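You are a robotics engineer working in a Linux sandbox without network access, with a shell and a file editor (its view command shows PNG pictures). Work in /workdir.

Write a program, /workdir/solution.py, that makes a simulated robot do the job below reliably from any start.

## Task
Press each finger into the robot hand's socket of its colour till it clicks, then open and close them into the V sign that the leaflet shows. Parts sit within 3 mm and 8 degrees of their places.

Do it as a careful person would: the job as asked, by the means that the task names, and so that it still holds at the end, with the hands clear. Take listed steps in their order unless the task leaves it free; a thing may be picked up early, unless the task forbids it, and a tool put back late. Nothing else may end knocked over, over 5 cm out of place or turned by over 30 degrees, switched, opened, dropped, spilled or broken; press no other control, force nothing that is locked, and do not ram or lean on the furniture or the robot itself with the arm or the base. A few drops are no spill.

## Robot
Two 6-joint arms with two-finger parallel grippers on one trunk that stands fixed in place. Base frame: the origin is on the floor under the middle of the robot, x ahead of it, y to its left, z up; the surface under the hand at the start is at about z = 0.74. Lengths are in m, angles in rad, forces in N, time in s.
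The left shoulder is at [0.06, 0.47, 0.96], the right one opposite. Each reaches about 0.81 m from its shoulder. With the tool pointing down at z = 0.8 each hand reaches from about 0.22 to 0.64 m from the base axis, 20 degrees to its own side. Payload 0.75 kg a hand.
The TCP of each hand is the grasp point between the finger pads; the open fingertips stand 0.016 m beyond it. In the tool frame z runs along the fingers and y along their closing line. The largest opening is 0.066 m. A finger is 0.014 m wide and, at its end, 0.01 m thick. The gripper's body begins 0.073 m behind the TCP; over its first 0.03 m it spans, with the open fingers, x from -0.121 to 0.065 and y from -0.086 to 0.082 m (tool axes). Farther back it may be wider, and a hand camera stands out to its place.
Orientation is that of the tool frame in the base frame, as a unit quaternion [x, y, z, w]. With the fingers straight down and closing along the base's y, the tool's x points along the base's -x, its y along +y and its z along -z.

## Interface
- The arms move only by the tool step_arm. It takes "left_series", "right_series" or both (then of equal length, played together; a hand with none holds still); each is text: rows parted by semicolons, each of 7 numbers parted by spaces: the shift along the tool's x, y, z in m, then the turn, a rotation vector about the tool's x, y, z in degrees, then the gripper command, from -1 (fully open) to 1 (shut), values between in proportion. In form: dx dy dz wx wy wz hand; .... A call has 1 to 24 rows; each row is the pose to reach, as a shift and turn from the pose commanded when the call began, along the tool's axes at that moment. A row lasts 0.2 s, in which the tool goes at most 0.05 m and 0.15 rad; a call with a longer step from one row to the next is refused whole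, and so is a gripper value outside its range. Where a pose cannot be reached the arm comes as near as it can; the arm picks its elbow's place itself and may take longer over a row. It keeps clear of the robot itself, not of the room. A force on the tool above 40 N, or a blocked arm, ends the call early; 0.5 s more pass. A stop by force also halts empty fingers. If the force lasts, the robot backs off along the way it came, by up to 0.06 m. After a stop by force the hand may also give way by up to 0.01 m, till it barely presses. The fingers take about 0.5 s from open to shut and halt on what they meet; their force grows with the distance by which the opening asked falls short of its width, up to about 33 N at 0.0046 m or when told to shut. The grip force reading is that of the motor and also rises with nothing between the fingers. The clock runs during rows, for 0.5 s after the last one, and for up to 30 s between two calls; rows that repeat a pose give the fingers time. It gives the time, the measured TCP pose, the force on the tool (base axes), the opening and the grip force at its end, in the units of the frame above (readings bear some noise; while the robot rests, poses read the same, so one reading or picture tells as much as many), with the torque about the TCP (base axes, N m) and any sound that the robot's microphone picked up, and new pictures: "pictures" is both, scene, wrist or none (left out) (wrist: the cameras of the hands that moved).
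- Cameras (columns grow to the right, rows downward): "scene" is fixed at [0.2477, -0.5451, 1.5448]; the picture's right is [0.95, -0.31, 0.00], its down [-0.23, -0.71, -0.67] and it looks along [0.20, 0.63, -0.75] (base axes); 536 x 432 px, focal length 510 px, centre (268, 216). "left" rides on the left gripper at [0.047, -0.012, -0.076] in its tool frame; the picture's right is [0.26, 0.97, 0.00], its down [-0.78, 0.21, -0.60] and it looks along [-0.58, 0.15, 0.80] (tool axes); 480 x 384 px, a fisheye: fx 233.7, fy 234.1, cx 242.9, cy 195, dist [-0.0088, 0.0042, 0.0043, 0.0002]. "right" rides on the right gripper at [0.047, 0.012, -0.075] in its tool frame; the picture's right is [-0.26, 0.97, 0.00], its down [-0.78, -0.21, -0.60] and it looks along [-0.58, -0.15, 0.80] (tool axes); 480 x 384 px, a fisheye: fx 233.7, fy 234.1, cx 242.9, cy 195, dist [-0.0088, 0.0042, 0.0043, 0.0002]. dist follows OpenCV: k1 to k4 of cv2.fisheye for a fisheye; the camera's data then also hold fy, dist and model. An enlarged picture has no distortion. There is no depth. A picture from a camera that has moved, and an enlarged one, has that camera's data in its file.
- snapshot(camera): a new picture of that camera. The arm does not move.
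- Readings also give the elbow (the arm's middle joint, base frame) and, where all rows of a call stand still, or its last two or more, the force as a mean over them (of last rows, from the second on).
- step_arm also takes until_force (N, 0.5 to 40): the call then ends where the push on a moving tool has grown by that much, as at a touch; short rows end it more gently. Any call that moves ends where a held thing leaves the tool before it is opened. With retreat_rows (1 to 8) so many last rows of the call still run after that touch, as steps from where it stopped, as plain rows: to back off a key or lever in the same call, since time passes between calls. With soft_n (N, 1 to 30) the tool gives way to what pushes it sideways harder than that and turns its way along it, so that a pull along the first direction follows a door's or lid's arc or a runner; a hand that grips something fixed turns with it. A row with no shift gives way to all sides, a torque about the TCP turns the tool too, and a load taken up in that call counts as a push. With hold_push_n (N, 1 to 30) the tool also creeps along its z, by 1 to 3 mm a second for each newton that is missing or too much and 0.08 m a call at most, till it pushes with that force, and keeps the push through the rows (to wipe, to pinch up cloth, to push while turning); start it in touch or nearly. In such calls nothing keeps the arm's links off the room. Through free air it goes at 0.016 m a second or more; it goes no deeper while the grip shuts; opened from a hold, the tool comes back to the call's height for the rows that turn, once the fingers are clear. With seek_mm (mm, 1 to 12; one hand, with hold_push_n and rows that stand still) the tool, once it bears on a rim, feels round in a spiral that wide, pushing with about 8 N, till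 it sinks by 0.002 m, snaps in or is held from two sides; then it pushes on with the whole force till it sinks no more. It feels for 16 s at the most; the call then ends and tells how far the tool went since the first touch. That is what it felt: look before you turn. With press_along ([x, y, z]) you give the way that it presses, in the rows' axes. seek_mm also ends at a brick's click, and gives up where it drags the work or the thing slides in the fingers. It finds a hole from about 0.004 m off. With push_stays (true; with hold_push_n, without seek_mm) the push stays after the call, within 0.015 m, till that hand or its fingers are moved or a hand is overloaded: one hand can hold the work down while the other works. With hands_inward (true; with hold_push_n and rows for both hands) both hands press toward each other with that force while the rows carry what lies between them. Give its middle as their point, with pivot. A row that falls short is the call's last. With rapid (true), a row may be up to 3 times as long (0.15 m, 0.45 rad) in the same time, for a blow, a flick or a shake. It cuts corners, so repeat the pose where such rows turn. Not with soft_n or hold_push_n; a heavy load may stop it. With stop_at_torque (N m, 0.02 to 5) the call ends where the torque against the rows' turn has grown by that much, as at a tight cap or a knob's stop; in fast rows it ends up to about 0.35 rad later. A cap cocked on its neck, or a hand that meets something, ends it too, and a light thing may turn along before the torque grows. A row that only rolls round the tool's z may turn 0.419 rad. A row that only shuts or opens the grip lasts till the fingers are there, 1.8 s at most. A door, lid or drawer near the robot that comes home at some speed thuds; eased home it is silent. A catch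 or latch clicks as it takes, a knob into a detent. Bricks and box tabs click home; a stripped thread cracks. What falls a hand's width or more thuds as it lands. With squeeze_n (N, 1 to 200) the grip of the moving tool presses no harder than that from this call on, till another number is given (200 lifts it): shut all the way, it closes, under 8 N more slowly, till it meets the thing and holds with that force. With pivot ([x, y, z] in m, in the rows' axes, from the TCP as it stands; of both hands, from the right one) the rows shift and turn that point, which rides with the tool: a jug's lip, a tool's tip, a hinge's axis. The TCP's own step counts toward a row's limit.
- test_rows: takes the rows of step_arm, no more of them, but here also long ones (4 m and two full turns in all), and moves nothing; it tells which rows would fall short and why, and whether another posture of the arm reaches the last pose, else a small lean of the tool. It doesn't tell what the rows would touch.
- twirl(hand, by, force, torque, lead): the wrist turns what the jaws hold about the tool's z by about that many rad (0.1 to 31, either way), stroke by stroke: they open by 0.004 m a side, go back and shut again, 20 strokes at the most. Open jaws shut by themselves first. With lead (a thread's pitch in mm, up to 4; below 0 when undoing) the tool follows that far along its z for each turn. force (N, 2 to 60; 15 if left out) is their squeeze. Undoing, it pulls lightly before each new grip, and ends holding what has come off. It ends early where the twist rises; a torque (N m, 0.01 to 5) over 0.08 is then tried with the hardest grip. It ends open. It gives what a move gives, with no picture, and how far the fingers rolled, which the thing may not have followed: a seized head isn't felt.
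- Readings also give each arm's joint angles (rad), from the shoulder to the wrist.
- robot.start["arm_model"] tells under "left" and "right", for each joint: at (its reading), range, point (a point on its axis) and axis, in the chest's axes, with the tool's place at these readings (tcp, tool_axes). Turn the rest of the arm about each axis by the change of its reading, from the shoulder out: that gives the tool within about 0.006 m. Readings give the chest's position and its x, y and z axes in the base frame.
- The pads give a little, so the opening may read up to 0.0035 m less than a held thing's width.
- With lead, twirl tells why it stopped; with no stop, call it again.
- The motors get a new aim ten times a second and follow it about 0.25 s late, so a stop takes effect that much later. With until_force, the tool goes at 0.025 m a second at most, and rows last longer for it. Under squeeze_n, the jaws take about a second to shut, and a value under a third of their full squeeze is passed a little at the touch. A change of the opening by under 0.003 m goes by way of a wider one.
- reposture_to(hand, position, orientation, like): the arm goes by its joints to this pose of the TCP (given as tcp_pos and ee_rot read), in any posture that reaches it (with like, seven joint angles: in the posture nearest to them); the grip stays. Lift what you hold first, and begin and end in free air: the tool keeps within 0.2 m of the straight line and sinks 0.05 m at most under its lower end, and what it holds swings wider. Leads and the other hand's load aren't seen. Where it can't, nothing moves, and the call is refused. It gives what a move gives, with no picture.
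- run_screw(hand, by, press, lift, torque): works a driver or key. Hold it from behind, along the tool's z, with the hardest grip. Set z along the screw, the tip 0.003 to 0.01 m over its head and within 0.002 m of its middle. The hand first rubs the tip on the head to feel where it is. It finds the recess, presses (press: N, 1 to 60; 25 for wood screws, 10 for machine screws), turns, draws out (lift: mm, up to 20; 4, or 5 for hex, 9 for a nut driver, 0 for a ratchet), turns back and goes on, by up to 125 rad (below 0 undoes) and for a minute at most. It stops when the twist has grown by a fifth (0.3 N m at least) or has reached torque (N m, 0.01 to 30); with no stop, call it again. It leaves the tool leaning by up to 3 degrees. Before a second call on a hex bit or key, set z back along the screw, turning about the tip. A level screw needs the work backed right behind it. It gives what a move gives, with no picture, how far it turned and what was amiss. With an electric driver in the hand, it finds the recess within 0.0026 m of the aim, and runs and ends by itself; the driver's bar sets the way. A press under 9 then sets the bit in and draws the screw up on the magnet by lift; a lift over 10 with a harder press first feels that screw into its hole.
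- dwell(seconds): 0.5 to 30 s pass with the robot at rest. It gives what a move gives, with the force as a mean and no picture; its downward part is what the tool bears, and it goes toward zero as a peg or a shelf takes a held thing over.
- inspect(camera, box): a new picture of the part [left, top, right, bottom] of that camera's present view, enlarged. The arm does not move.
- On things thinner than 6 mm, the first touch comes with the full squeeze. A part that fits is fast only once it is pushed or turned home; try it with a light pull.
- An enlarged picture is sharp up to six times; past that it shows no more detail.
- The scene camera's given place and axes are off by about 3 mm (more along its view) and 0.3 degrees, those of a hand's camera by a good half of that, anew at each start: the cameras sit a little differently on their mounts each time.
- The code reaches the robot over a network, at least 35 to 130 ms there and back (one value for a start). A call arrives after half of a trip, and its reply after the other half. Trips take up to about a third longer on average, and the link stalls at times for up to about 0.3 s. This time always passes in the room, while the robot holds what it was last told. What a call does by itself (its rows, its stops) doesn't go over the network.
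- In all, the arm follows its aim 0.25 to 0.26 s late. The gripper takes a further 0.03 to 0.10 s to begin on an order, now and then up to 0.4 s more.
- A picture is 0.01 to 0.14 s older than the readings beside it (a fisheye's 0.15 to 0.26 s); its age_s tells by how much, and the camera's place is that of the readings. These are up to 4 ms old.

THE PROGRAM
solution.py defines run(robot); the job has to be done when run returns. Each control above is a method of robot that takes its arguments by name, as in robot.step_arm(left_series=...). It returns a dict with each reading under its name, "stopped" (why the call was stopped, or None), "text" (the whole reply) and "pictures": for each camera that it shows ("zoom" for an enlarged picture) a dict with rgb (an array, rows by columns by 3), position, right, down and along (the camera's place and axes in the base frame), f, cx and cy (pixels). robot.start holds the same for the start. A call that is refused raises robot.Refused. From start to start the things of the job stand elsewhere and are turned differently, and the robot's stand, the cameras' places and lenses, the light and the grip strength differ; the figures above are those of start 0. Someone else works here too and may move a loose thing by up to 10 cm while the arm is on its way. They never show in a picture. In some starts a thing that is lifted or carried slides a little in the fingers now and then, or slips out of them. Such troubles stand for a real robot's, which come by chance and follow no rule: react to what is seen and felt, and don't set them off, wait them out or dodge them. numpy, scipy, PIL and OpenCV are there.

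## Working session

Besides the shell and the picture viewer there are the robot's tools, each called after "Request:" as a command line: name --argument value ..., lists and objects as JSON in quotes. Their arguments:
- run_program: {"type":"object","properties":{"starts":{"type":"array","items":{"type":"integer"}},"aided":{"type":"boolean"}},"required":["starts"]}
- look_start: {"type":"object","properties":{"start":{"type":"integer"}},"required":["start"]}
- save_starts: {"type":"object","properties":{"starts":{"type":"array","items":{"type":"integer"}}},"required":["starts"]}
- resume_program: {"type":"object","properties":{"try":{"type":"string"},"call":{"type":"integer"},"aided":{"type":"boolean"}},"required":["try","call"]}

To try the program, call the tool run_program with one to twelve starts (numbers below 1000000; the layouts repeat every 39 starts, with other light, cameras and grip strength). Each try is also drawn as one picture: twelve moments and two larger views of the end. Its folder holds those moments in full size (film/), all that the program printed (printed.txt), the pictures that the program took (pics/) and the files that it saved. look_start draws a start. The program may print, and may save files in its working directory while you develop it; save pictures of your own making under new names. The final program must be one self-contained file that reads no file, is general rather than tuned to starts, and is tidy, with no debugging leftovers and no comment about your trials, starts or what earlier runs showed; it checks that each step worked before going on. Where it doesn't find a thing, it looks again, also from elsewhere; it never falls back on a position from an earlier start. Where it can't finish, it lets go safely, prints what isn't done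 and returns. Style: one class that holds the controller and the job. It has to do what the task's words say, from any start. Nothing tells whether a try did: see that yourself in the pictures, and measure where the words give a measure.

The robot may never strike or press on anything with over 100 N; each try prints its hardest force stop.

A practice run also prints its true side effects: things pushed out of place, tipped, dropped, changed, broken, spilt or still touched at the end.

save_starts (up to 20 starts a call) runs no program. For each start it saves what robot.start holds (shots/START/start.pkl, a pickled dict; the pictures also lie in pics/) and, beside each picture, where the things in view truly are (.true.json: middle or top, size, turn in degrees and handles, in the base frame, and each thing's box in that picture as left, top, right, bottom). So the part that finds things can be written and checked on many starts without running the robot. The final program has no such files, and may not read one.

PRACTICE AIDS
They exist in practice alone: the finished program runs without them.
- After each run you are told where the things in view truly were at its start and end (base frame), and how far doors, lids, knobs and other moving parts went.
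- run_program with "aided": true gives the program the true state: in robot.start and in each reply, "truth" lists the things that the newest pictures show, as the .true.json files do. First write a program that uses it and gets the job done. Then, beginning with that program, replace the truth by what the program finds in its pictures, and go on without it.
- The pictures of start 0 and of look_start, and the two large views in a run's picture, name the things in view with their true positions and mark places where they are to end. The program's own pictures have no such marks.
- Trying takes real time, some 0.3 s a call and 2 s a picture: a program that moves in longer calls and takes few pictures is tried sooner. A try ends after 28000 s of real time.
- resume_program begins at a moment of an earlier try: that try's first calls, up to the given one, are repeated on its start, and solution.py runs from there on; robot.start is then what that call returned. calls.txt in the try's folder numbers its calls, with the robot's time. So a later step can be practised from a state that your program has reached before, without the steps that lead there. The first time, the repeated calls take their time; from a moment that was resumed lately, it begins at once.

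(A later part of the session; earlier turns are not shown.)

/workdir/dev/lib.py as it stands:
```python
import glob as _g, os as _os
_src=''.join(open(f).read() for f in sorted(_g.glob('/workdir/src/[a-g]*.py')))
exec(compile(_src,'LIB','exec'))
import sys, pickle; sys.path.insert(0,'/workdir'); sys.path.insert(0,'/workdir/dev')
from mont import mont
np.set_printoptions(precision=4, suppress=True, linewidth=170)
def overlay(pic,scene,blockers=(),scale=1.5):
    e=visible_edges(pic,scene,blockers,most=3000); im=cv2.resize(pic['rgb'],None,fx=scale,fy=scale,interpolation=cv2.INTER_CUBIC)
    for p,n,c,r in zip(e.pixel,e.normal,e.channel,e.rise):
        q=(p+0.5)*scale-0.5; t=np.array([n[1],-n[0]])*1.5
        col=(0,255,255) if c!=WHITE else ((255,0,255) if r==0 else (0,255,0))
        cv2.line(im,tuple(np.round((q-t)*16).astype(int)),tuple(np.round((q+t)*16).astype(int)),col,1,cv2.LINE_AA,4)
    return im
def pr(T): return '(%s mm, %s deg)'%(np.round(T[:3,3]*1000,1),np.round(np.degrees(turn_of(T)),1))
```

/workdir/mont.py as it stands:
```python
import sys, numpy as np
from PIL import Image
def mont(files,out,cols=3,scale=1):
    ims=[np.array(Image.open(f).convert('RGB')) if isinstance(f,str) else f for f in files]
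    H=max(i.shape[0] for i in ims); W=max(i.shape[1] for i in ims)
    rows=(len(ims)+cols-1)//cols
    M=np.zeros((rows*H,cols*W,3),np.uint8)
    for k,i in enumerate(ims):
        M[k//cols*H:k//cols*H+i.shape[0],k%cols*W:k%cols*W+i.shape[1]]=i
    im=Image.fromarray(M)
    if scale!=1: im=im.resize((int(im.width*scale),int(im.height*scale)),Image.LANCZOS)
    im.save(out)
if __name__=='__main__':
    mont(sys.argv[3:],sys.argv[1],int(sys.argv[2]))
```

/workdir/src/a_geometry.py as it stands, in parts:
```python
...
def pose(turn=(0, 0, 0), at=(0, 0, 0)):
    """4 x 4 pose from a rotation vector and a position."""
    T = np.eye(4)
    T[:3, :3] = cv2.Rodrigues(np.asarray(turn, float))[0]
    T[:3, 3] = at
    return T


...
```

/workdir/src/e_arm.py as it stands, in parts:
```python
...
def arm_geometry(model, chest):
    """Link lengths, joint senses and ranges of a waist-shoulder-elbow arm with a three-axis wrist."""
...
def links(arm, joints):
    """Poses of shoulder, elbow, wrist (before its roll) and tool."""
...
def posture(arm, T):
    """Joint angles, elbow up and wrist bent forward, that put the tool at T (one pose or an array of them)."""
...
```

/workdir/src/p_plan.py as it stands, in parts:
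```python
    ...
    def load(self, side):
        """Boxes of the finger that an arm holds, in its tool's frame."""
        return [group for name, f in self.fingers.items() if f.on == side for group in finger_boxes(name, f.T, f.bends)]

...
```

```bash
cd /workdir; cat runs/013_start4/solution.py; cat runs/013_start4/printed.txt | cut -c1-240 | head -60; python3 mont.py tmp/m.png 4 runs/011_start4/ov0[1-8].png
```

```text
import sys; sys.path.insert(0,'/workdir/dev')
from ctl import *
def run(robot):
    d=Ctl(robot)
    try: exp(d)
    finally: d.save()
def aim(d,h,eye,target,roll=0):
    "tool pose whose camera sits at eye and looks at target"
    M=inv(d.tool(h))@camera_pose(d.r.start['pictures'][h]) if not hasattr(d,'M') else d.M[h]
    z=unit(np.array(target)-eye); x=unit(np.cross(z,Z)); C=np.eye(4); C[:3,:3]=np.c_[x,np.cross(z,x),z]; C[:3,3]=eye
    return C@spin(Z,roll)@inv(M)
def exp(d):
    d.M={h:inv(d.tool(h))@camera_pose(d.r.start['pictures'][h]) for h in d.arm}
    d.repo('left',shift(0.3,0.45,1.1)@DOWN)
    for eye,t in (((0.40,-0.18,1.03),(0.62,-0.18,0.90)),((0.42,-0.28,1.0),(0.62,-0.28,0.89))):
      for roll in (180,0):
        T=aim(d,'right',np.array(eye),t,roll)
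        if postures(d.arm['right'],T):
            try: d.repo('right',T); d.call('dwell',seconds=0.5); d.pic('right',(140,90,350,300)); d.call('snapshot',camera='right'); break
            except d.r.Refused as e: print(e)
    d.repo('right',shift(0.3,-0.4,1.15)@DOWN)
    P=np.array([0.42,-0.05,1.08])
    for roll in (180,0):
        T=aim(d,'left',P+[-0.02,0.30,0.12],P+[0,0,0.09],roll)
        if postures(d.arm['left'],T): d.repo('left',T); break
    for w in (0.066,0.018):
      for yaw in (0,45,90,180):
        T=shift(*P)@spin(Z,yaw+20)@DOWN
        if postures(d.arm['right'],T):
            d.repo('right',T); d.jaw('right',w); d.pic('left',(135,90,355,310))
```

```bash
cd /workdir; cat runs/012_start4/solution.py; cat runs/012_start4/printed.txt | cut -c1-200 | head -70
```

```text
import sys; sys.path.insert(0,'/workdir/dev')
from ctl import *
def run(robot):
    d=Ctl(robot)
    try: exp(d)
    finally: d.save()
def exp(d):
    h='right'; H=shift(0.308,-0.009,0.896)@spin(Z,90); n='yellow'; S=FINGERS[n]
    d.jaw(h,0.032); d.go(h,d.tool(h)@shift(z=-0.03))
    hand=dict(T=H,body=HAND,spread=[3,3,3,8,8,8],at=S.socket[:3,3],**{'with':[(n,S.socket,(85,85))]})
    def pt(b,s=0.034): return segments(n,hand['T']@S.socket,b)[2]@shift(z=s)
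    def at(b,s=0.034,o=(0,0,0)):
        T=hand['T']@S.socket@S.hinge@spin(Z,-90)@DOWN; T[:3,3]=pt(b,s)[:3,3]+(hand['T']@S.socket@S.hinge)[:3,:3]@o; return T@shift(z=-0.008)
    d.go(h,at((85,85))@shift(z=-0.06),2); d.see(h,[hand],40)
    d.go(h,at((85,85))@shift(z=-0.03),2); d.see(h,[hand],10)
    print(pr(d.go(h,at((85,85)),2))); d.jaw(h,0,squeeze_n=10); d.brief(h,'shut'); print(d.bends(n,h))
    for b in [(85,70),(80,55),(70,45),(60,40),(50,35),(40,30),(30,25),(20,20),(10,10),(0,0)]:
        e=d.go(h,at(b),step=0.006); d.brief(h); print(b,d.bends(n,h),pr(e))
    for i in range(3):
        d.go(h,at((0,0),o=(0,0,0.003*(i+1)))); d.brief(h); print(d.bends(n,h))
    d.pic(h)
    d.jaw(h,0.032); d.go(h,at((0,0),o=(0,0,0.04))); d.jaw(h,0)
    # push the back of the fingertip forward
    d.go(h,at((0,0),o=(0,0.03,0.04))); d.go(h,at((0,0),o=(0,0.03,0.003)))
    for i in range(12):
        d.go(h,at((0,0),o=(0,0.022-0.005*i,0.003)),step=0.003); d.brief(h); print(22-5*i,d.bends(n,h))
    d.pic(h)
see 1  share 0.78 x [ 0.3 -1.6  2.2 -0.9  2.6  2.8] err [0.1 0.1 0.1 0.1 0.1 0.3]
see 2  share 0.72 x [-0.1 -0.1 -0.1 -0.2 -0.2  0. ] err [0.1 0.1 0.1 0.1 0.1 0.2]
([ 1.5 -0.6  2.5] mm, [0.2 0.2 0.1] deg)
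shut t=79.0 p [0.3549 0.0072 0.8938] F [-5.4, -6.0, 0.1] w 0.0183 ff 9.6 stop None []
[83.3, 85.0]
 t=80.3 p [0.3583 0.0067 0.8927] F [-10.7, -13.6, 0.0] w 0.0185 ff 9.5 stop None []
(85, 70) [84.4, 85.0] ([ 6.1 -0.   5.4] mm, [ 0.8  0.9 -0.6] deg)
 t=82.0 p [0.3716 0.0066 0.8997] F [-3.4, 0.3, 2.7] w 0.0186 ff 10.5 stop None []
(80, 55) [76.5, 86.8] ([2.6 0.5 9.1] mm, [ 0.7  0.8 -0.2] deg)
 t=83.9 p [0.3758 0.0048 0.9162] F [-2.5, 3.1, -7.1] w 0.0186 ff 10.3 stop None []
(70, 45) [57.2, 93.2] ([2.7 0.4 9.4] mm, [0.7 0.7 0.5] deg)
 t=85.9 p [0.378  0.0017 0.937 ] F [-2.4, 5.5, -9.3] w 0.0208 ff 10.9 stop None []
(60, 40) [34.8, 93.3] ([-0.4  0.2  4. ] mm, [0.3 0.3 0.7] deg)
 t=87.6 p [ 0.3757 -0.0018  0.9404] F [13.3, 25.5, -6.0] w 0.0209 ff 11.0 stop None []
(50, 35) [32.6, 92.8] ([-1.4 -1.9 15.3] mm, [0.8 0.6 0.2] deg)
STOP stopped in row 5 (right hand): the force on the tool passed its limit at 40 N (the readings are from after the stop); the commanded pose is now the measured one
 t=89.2 p [ 0.3709 -0.003   0.9407] F [-1.8, 0.4, -2.4] w 0.0207 ff 11.0 stop stopped in row 5 (right hand): the force on the tool passed its limit at 40 N (the readings are from after the stop); the 
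(40, 30) [33.0, 92.8] ([-4.3 -3.1 28.8] mm, [1.4 1.1 0.3] deg)
 t=91.7 p [ 0.3524 -0.0045  0.981 ] F [7.9, 16.7, -3.6] w 0.0187 ff 7.3 stop None []
(30, 25) [10.3, 48.9] ([4.4 2.3 2.3] mm, [-0.2  0.5 -0.1] deg)
 t=93.7 p [ 0.3407 -0.008   0.9922] F [6.3, 15.8, -3.8] w 0.0173 ff 8.2 stop None []
(20, 20) [9.7, 32.4] ([3.  0.7 0.7] mm, [ 0.3 -0.  -0.6] deg)
 t=95.2 p [ 0.3281 -0.012   0.9986] F [9.4, 15.1, -3.8] w 0.0171 ff 9.0 stop None []
(10, 10) [-0.0, 29.8] ([-1.7 -1.3  1. ] mm, [ 0.1 -0.2 -0.2] deg)
 t=96.9 p [ 0.3107 -0.012   1.0047] F [7.4, 10.8, -4.2] w 0.017 ff 7.8 stop None []
(0, 0) [-0.0, 7.8] ([-3.9 -0.3 -2. ] mm, [-0.2 -0.7  0.4] deg)
 t=98.0 p [ 0.3066 -0.0123  1.0059] F [3.7, 5.5, -6.8] w 0.017 ff 8.1 stop None []
[-0.0, 5.5]
 t=99.1 p [ 0.3056 -0.0135  1.0068] F [2.8, 3.3, -10.0] w 0.017 ff 8.1 stop None []
[-0.0, 3.9]
 t=100.3 p [ 0.3062 -0.0131  1.0119] F [0.5, -0.2, -12.1] w 0.0171 ff 7.9 stop None []
[-0.0, 1.0]
 t=110.0 p [ 0.2837 -0.0138  1.0032] F [-5.2, -8.0, -2.7] w 0.0001 ff 6.3 stop None []
22 [0.2, 0.5]
 t=111.5 p [ 0.2897 -0.0123  1.0058] F [-4.2, -8.8, -2.4] w 0.0001 ff 6.8 stop None []
17 [0.2, 0.5]
 t=112.8 p [ 0.2944 -0.0119  1.0059] F [-5.5, -8.5, -3.6] w 0.0001 ff 6.7 stop None []
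12 [0.2, 0.5]
 t=114.1 p [ 0.2994 -0.0112  1.003 ] F [-3.7, -6.2, -1.1] w 0.0001 ff 5.9 stop None []
7 [0.2, 0.5]
 t=115.6 p [ 0.3042 -0.0109  1.0033] F [-5.2, -8.0, -2.8] w 0.0001 ff 6.6 stop None []
2 [2.0, 0.6]
 t=117.2 p [ 0.3092 -0.0111  1.0033] F [-6.0, -7.8, -4.3] w 0.0001 ff 6.7 stop None []
-3 [5.9, 0.6]
 t=118.5 p [ 0.3157 -0.0098  1.005 ] F [-6.0, -8.3, -3.6] w 0.0001 ff 6.7 stop None []
-8 [10.8, 0.6]
 t=119.8 p [ 0.3206 -0.0107  1.0043] F [-3.8, -5.7, -0.7] w 0.0001 ff 6.7 stop None []
-13 [14.7, 0.6]
 t=121.1 p [ 0.3248 -0.01    1.0038] F [-6.4, -9.2, -3.6] w 0.0001 ff 6.8 stop None []
-18 [18.1, 0.7]
 t=122.5 p [ 0.3299 -0.0105  1.0027] F [-4.3, -4.9, 0.0] w 0.0001 ff 6.8 stop None []
-23 [22.0, 0.7]
 t=123.9 p [ 0.3354 -0.0102  1.0033] F [-7.0, -9.6, -3.5] w 0.0001 ff 6.2 stop None []
-28 [25.6, 0.7]
 t=125.3 p [ 0.341  -0.0118  1.0026] F [-7.6, -9.3, -3.6] w 0.0001 ff 7.1 stop None []
-33 [29.6, 0.8]
```

View /workdir/tmp/m.png

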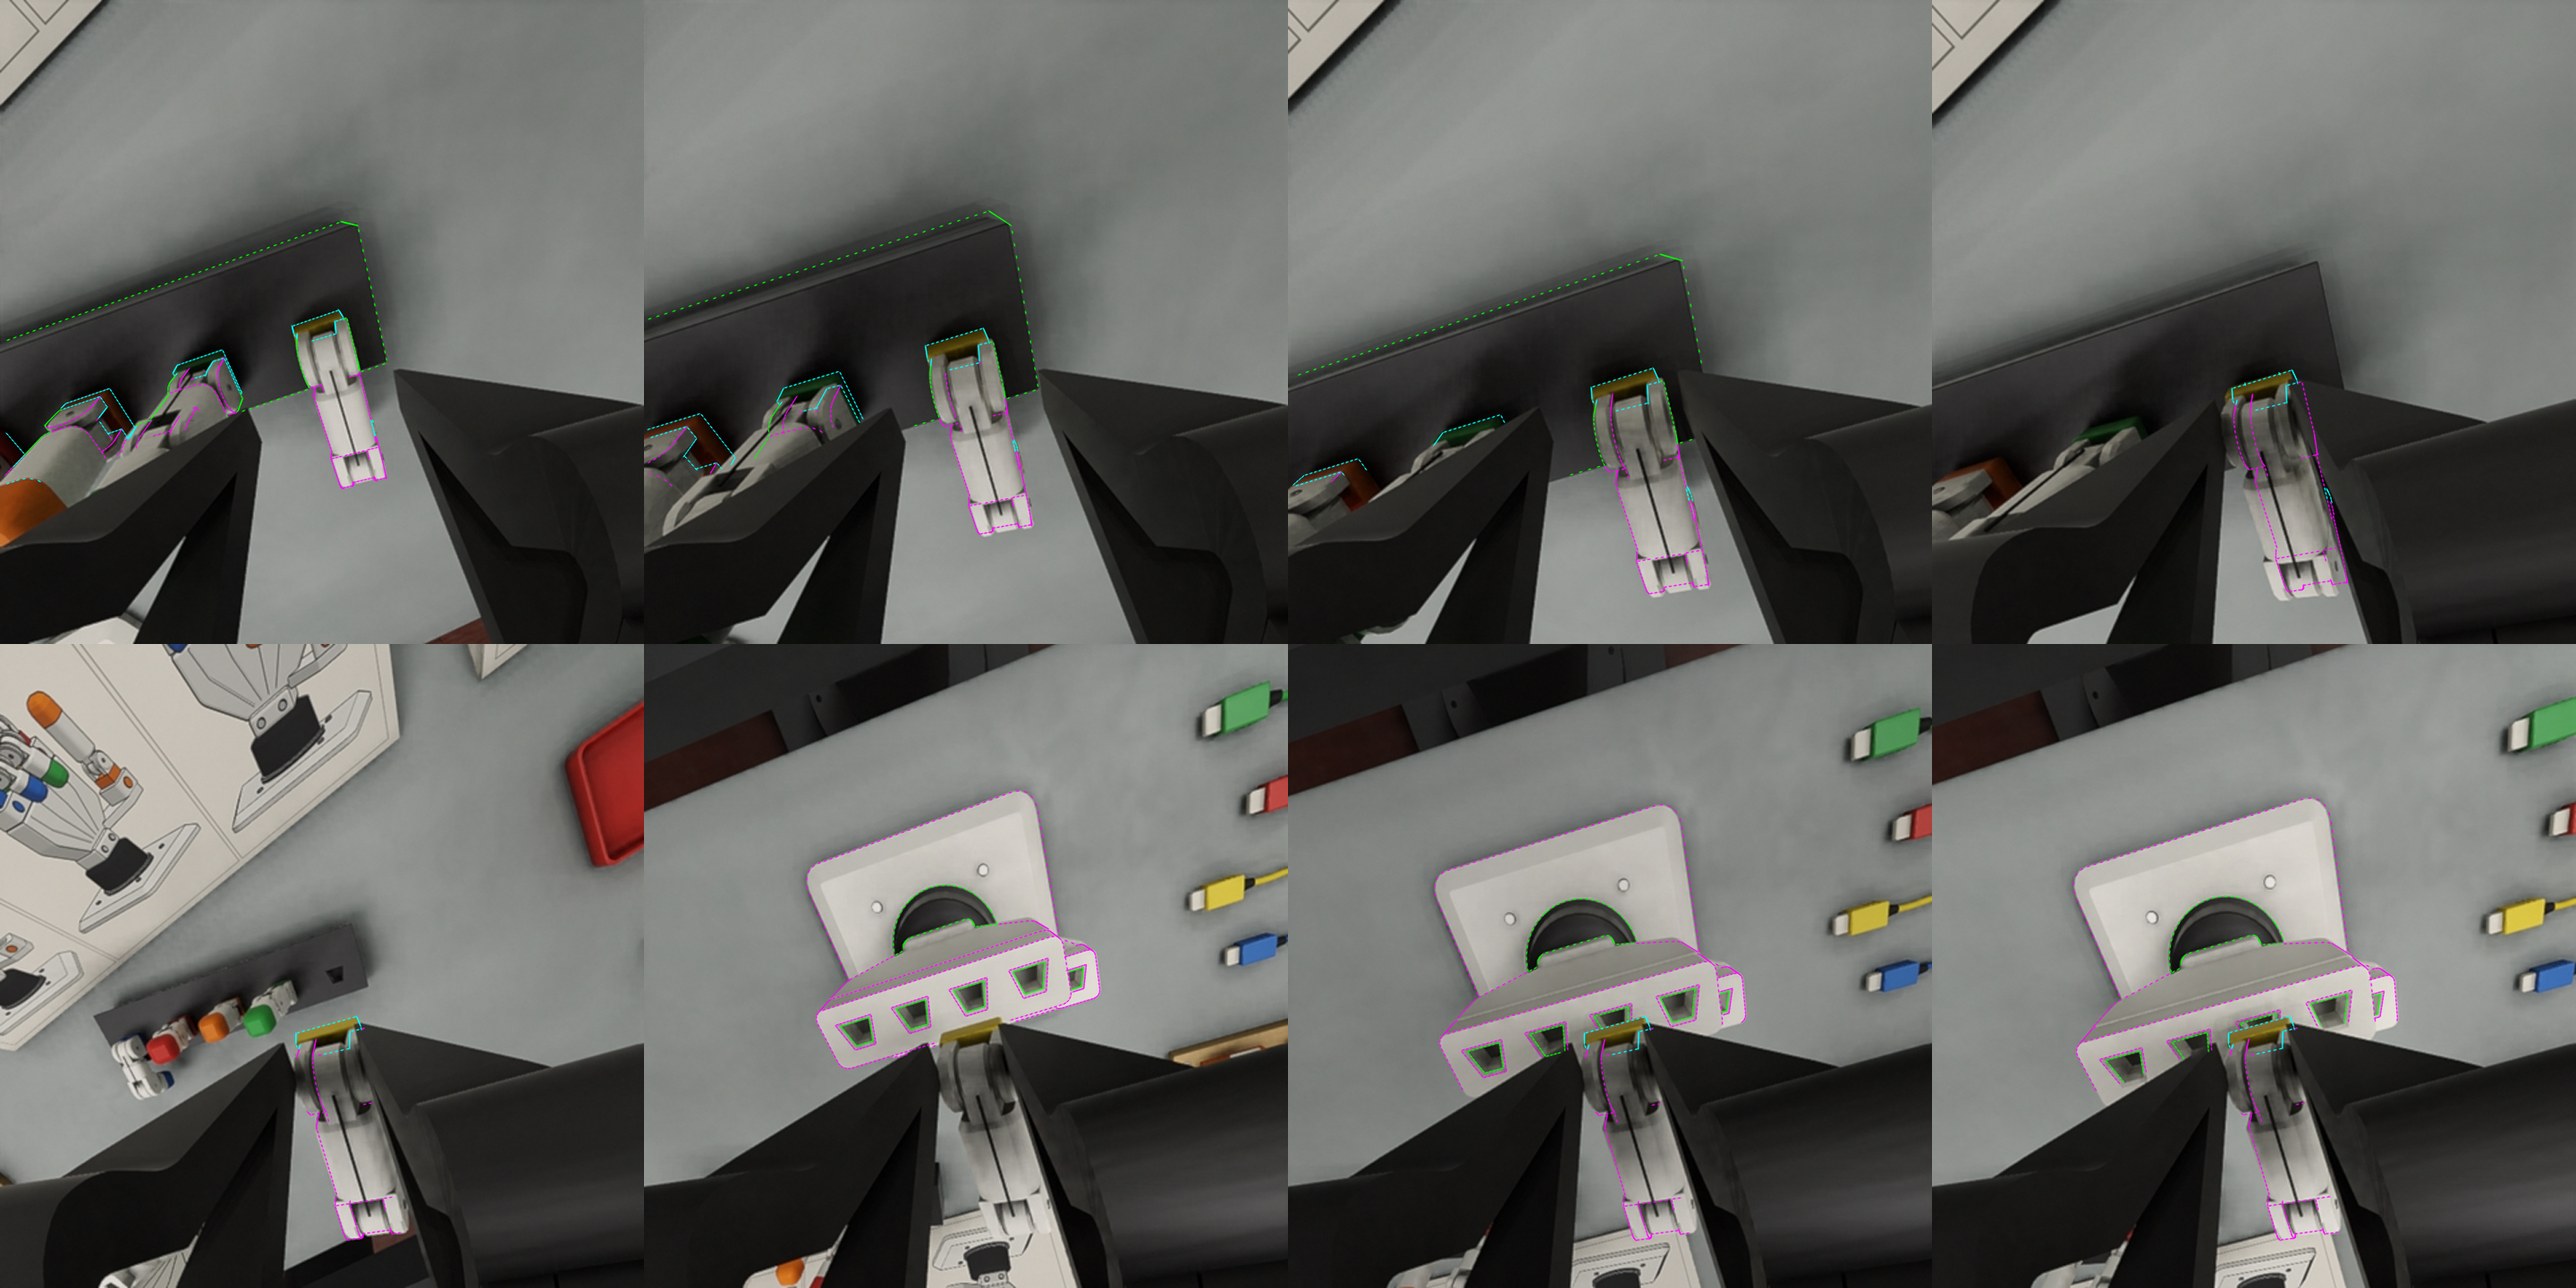

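```bash
cd /workdir; python3 - <<'E'
import pickle,numpy as np
L=pickle.load(open('runs/011_start4/log.pkl','rb'))
for n,k,r in L[:12]:
    print(n,k if n!='step_arm' else '',[x for x in r.keys()][:40] if n in('inspect','start') else '')
    if n=='inspect':
        p=r['pictures']['zoom']; print({a:(b if a!='rgb' else b.shape) for a,b in p.items() if a!='gradients'}); print(r['text'][:600])
print(L[0][2]['arm_model']['left']['range'])
print({a:(b if a!='rgb' else b.shape) for a,b in L[0][2]['pictures']['left'].items()})
print(L[3][2]['text'])
E
```

```text
start {} ['stopped', 'text', 'clock', 'left_tcp_pos', 'left_ee_rot', 'left_force', 'left_moment', 'left_grip_width', 'left_finger_force', 'left_joint angles', 'left_elbow', 'right_tcp_pos', 'right_ee_rot', 'right_force', 'right_moment', 'right_grip_width', 'right_finger_force', 'right_joint angles', 'right_elbow', 'chest position', 'chest axes', 'truth', 'pictures', 'arm_model']
reposture_to {'hand': 'left', 'position': [0.3, 0.45, 1.1], 'orientation': [0.0, 1.0, 0.0, 6.123233995736766e-17], 'like': [0.08272742453939275, -0.3822303035864083, 0.0, 1.8221178301517014, -1.0206969677782587e-17, 1.7017051270245, 0.08272742453939275]} 
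reposture_to {'hand': 'right', 'position': [0.4581066492654955, -0.2707663099630204, 0.9408968304429157], 'orientation': [0.9906948529929108, -0.12164203251350218, -0.007439945428956259, 0.06059349297864528], 'like': [0.5042715161523222, 0.3965600439760352, 0.0, 1.4254964526450844, -0.0906722118003262, 1.403589699661583, -2.374112499315261]} 
step_arm  
step_arm  
step_arm  
inspect {'camera': 'right', 'box': [115.0, 15.0, 365.0, 265.0]} ['stopped', 'text', '1.32 times; it has an f, cx and cy of its own', 'truth', 'pictures']
{'position': array([ 0.5006, -0.293 ,  0.9377]), 'right': array([-0.4801, -0.8698,  0.1142]), 'down': array([-0.6873,  0.4538,  0.5672]), 'along': array([-0.5451,  0.1938, -0.8157]), 'f': 308.1, 'cx': 247.1, 'cy': 360.2, 'age_s': 0.231, 'rgb': (480, 480, 3)}
1.32 times; it has an f, cx and cy of its own
step_arm  
step_arm  
inspect {'camera': 'right', 'box': [115.0, 15.0, 365.0, 265.0]} ['stopped', 'text', '1.32 times; it has an f, cx and cy of its own', 'truth', 'pictures']
{'position': array([ 0.4986, -0.2981,  0.9056]), 'right': array([-0.4574, -0.8831,  0.1045]), 'down': array([-0.6923,  0.4274,  0.5814]), 'along': array([-0.5582,  0.1936, -0.8069]), 'f': 308.1, 'cx': 247.1, 'cy': 360.2, 'age_s': 0.23, 'rgb': (480, 480, 3)}
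1.32 times; it has an f, cx and cy of its own
step_arm  
step_arm  
[[-3.05433, 3.05433], [-1.81514, 1.22173], [0.0, 0.0], [0.03491, 3.10669], [-3.05433, 3.05433], [-1.8326, 2.19911], [-3.05433, 3.05433]]
{'position': array([0.3018, 0.0495, 1.0713]), 'right': array([-0.2578,  0.9661,  0.0118]), 'down': array([0.7789, 0.2005, 0.5942]), 'along': array([ 0.5717,  0.1624, -0.8043]), 'f': 233.7, 'cx': 242.9, 'cy': 195.0, 'fy': 234.1, 'dist': array([-0.0088,  0.0042,  0.0043,  0.0002]), 'model': 'fisheye', 'age_s': 0.184, 'rgb': (384, 480, 3)}
clock: 6.2
left_tcp_pos: [0.3036, 0.4488, 1.0938]
left_ee_rot: [-0.001, 1.0, 0.002, -0.011]
left_force: [4.2, -0.5, 1.8]
left_mean force: [4.84, -0.97, 1.84]
left_moment: [0.02, -0.11, 0.03]
left_grip_width: 0.0662
left_finger_force: 0.1
left_joint angles: [0.087, -0.36, 0.0, 1.824, -0.002, 1.698, 0.087]
left_elbow: [0.0097, 0.4721, 1.2623]
right_tcp_pos: [0.457, -0.2701, 0.9375]
right_ee_rot: [0.99, -0.123, -0.011, 0.063]
right_force: [1.1, 1.7, 2.4]
right_mean force: [1.05, 0.96, 2.41]
right_moment: [-0.05, 0.13, -0.02]
right_grip_width: 0.036
right_finger_force: 0.1
right_joint angles: [0.506, 0.403, 0.0, 1.428, -0.091, 1.403, -2.368]
right_elbow: [0.212, -0.3876, 1.212]
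right joints allow a turn about the tool's z of: [5.411, -0.698]
chest position: [-0.0, -0.0001, 0.96]
chest axes: [[1.0, 0.0, 0.0], [0.0, 1.0, 0.0], [0.0, 0.0, 1.0]]
```

```bash
cd /workdir; python3 - <<'E'
import sys; sys.path.insert(0,'dev')
from lib import *
L=pickle.load(open('runs/011_start4/log.pkl','rb'))
st=L[0][2]
for h in('left','right'):
  arm=arm_geometry(st['arm_model'][h],np.array(st['chest position']))
  for n,k,r in L[:40:3]:
    if h+'_tcp_pos' in r:
        q=np.array(r[h+'_joint angles'])[arm.real]; T=pose(Rotation.from_quat(r[h+'_ee_rot']).as_rotvec(),r[h+'_tcp_pos'])
        print(h,pr(inv(links(arm,q)[-1])@T),(posture(arm,T)-q).round(4))
E
```

```text
left ([-0.1  0.2 -0. ] mm, [ 0.1  0.  -0.1] deg) [-0.0006 -0.001   0.0016  0.0008 -0.0012  0.0014]
left ([-0.2 -0.3  0.2] mm, [-0.   0.1 -0.1] deg) [ 0.0011  0.0018 -0.0007 -0.      0.0007  0.0028]
left ([-0.3 -0.1  0.2] mm, [-0. -0. -0.] deg) [ 0.0005  0.0007  0.0001 -0.0001 -0.0009  0.0012]
left ([-0.1  0.3  0.1] mm, [-0.1 -0.  -0.1] deg) [ 0.0005  0.0001  0.0002 -0.0021 -0.0005  0.0023]
left ([-0.5  0.3  0.1] mm, [ 0.  -0.1 -0.1] deg) [-0.0015 -0.      0.0003 -0.0001 -0.0026  0.0005]
left ([-0.5  0.3  0.1] mm, [ 0.  -0.1 -0.1] deg) [-0.0015 -0.      0.0003 -0.0001 -0.0026  0.0005]
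left ([-0.1 -0.1 -0.3] mm, [ 0.  -0.1  0. ] deg) [ 0.0004 -0.0011 -0.0001  0.0001 -0.0012  0.0004]
left ([ 0.1 -0.1  0. ] mm, [ 0.  -0.1  0. ] deg) [ 0.0004 -0.0011  0.0009  0.0001 -0.0012  0.0004]
right ([-0.2 -0.5  0. ] mm, [ 0.1 -0.1  0. ] deg) [ 0.0001 -0.0003  0.0005 -0.0027  0.0004 -0.    ]
right ([-0.3 -0.3 -0.2] mm, [ 0.  -0.1 -0.1] deg) [ 0.0005  0.0003 -0.0011  0.0009  0.0014 -0.0008]
right ([-0.2  0.  -0.2] mm, [-0.1 -0.1  0. ] deg) [ 0.0001  0.0001 -0.001   0.0012  0.0026 -0.0005]
right ([ 0.2 -0.2 -0.2] mm, [ 0.  -0.   0.1] deg) [-0.0004  0.0004 -0.0014  0.0014  0.0007  0.0003]
right ([0.1 0.  0.1] mm, [-0.   0.   0.1] deg) [ 0.0002 -0.0004  0.0011  0.0003 -0.0007  0.001 ]
right ([ 0.1 -0.1  0.2] mm, [ 0. -0. -0.] deg) [ 0.0003 -0.0007  0.0019 -0.0007 -0.0014  0.0001]
right ([0.1 0.1 0.7] mm, [ 0.  -0.1  0.1] deg) [ 0.001   0.0004  0.0015 -0.0012 -0.002   0.0022]
right ([0.  0.1 0.5] mm, [ 0.  -0.1 -0.1] deg) [ 0.0012  0.0002  0.001  -0.0024 -0.0021  0.    ]
```

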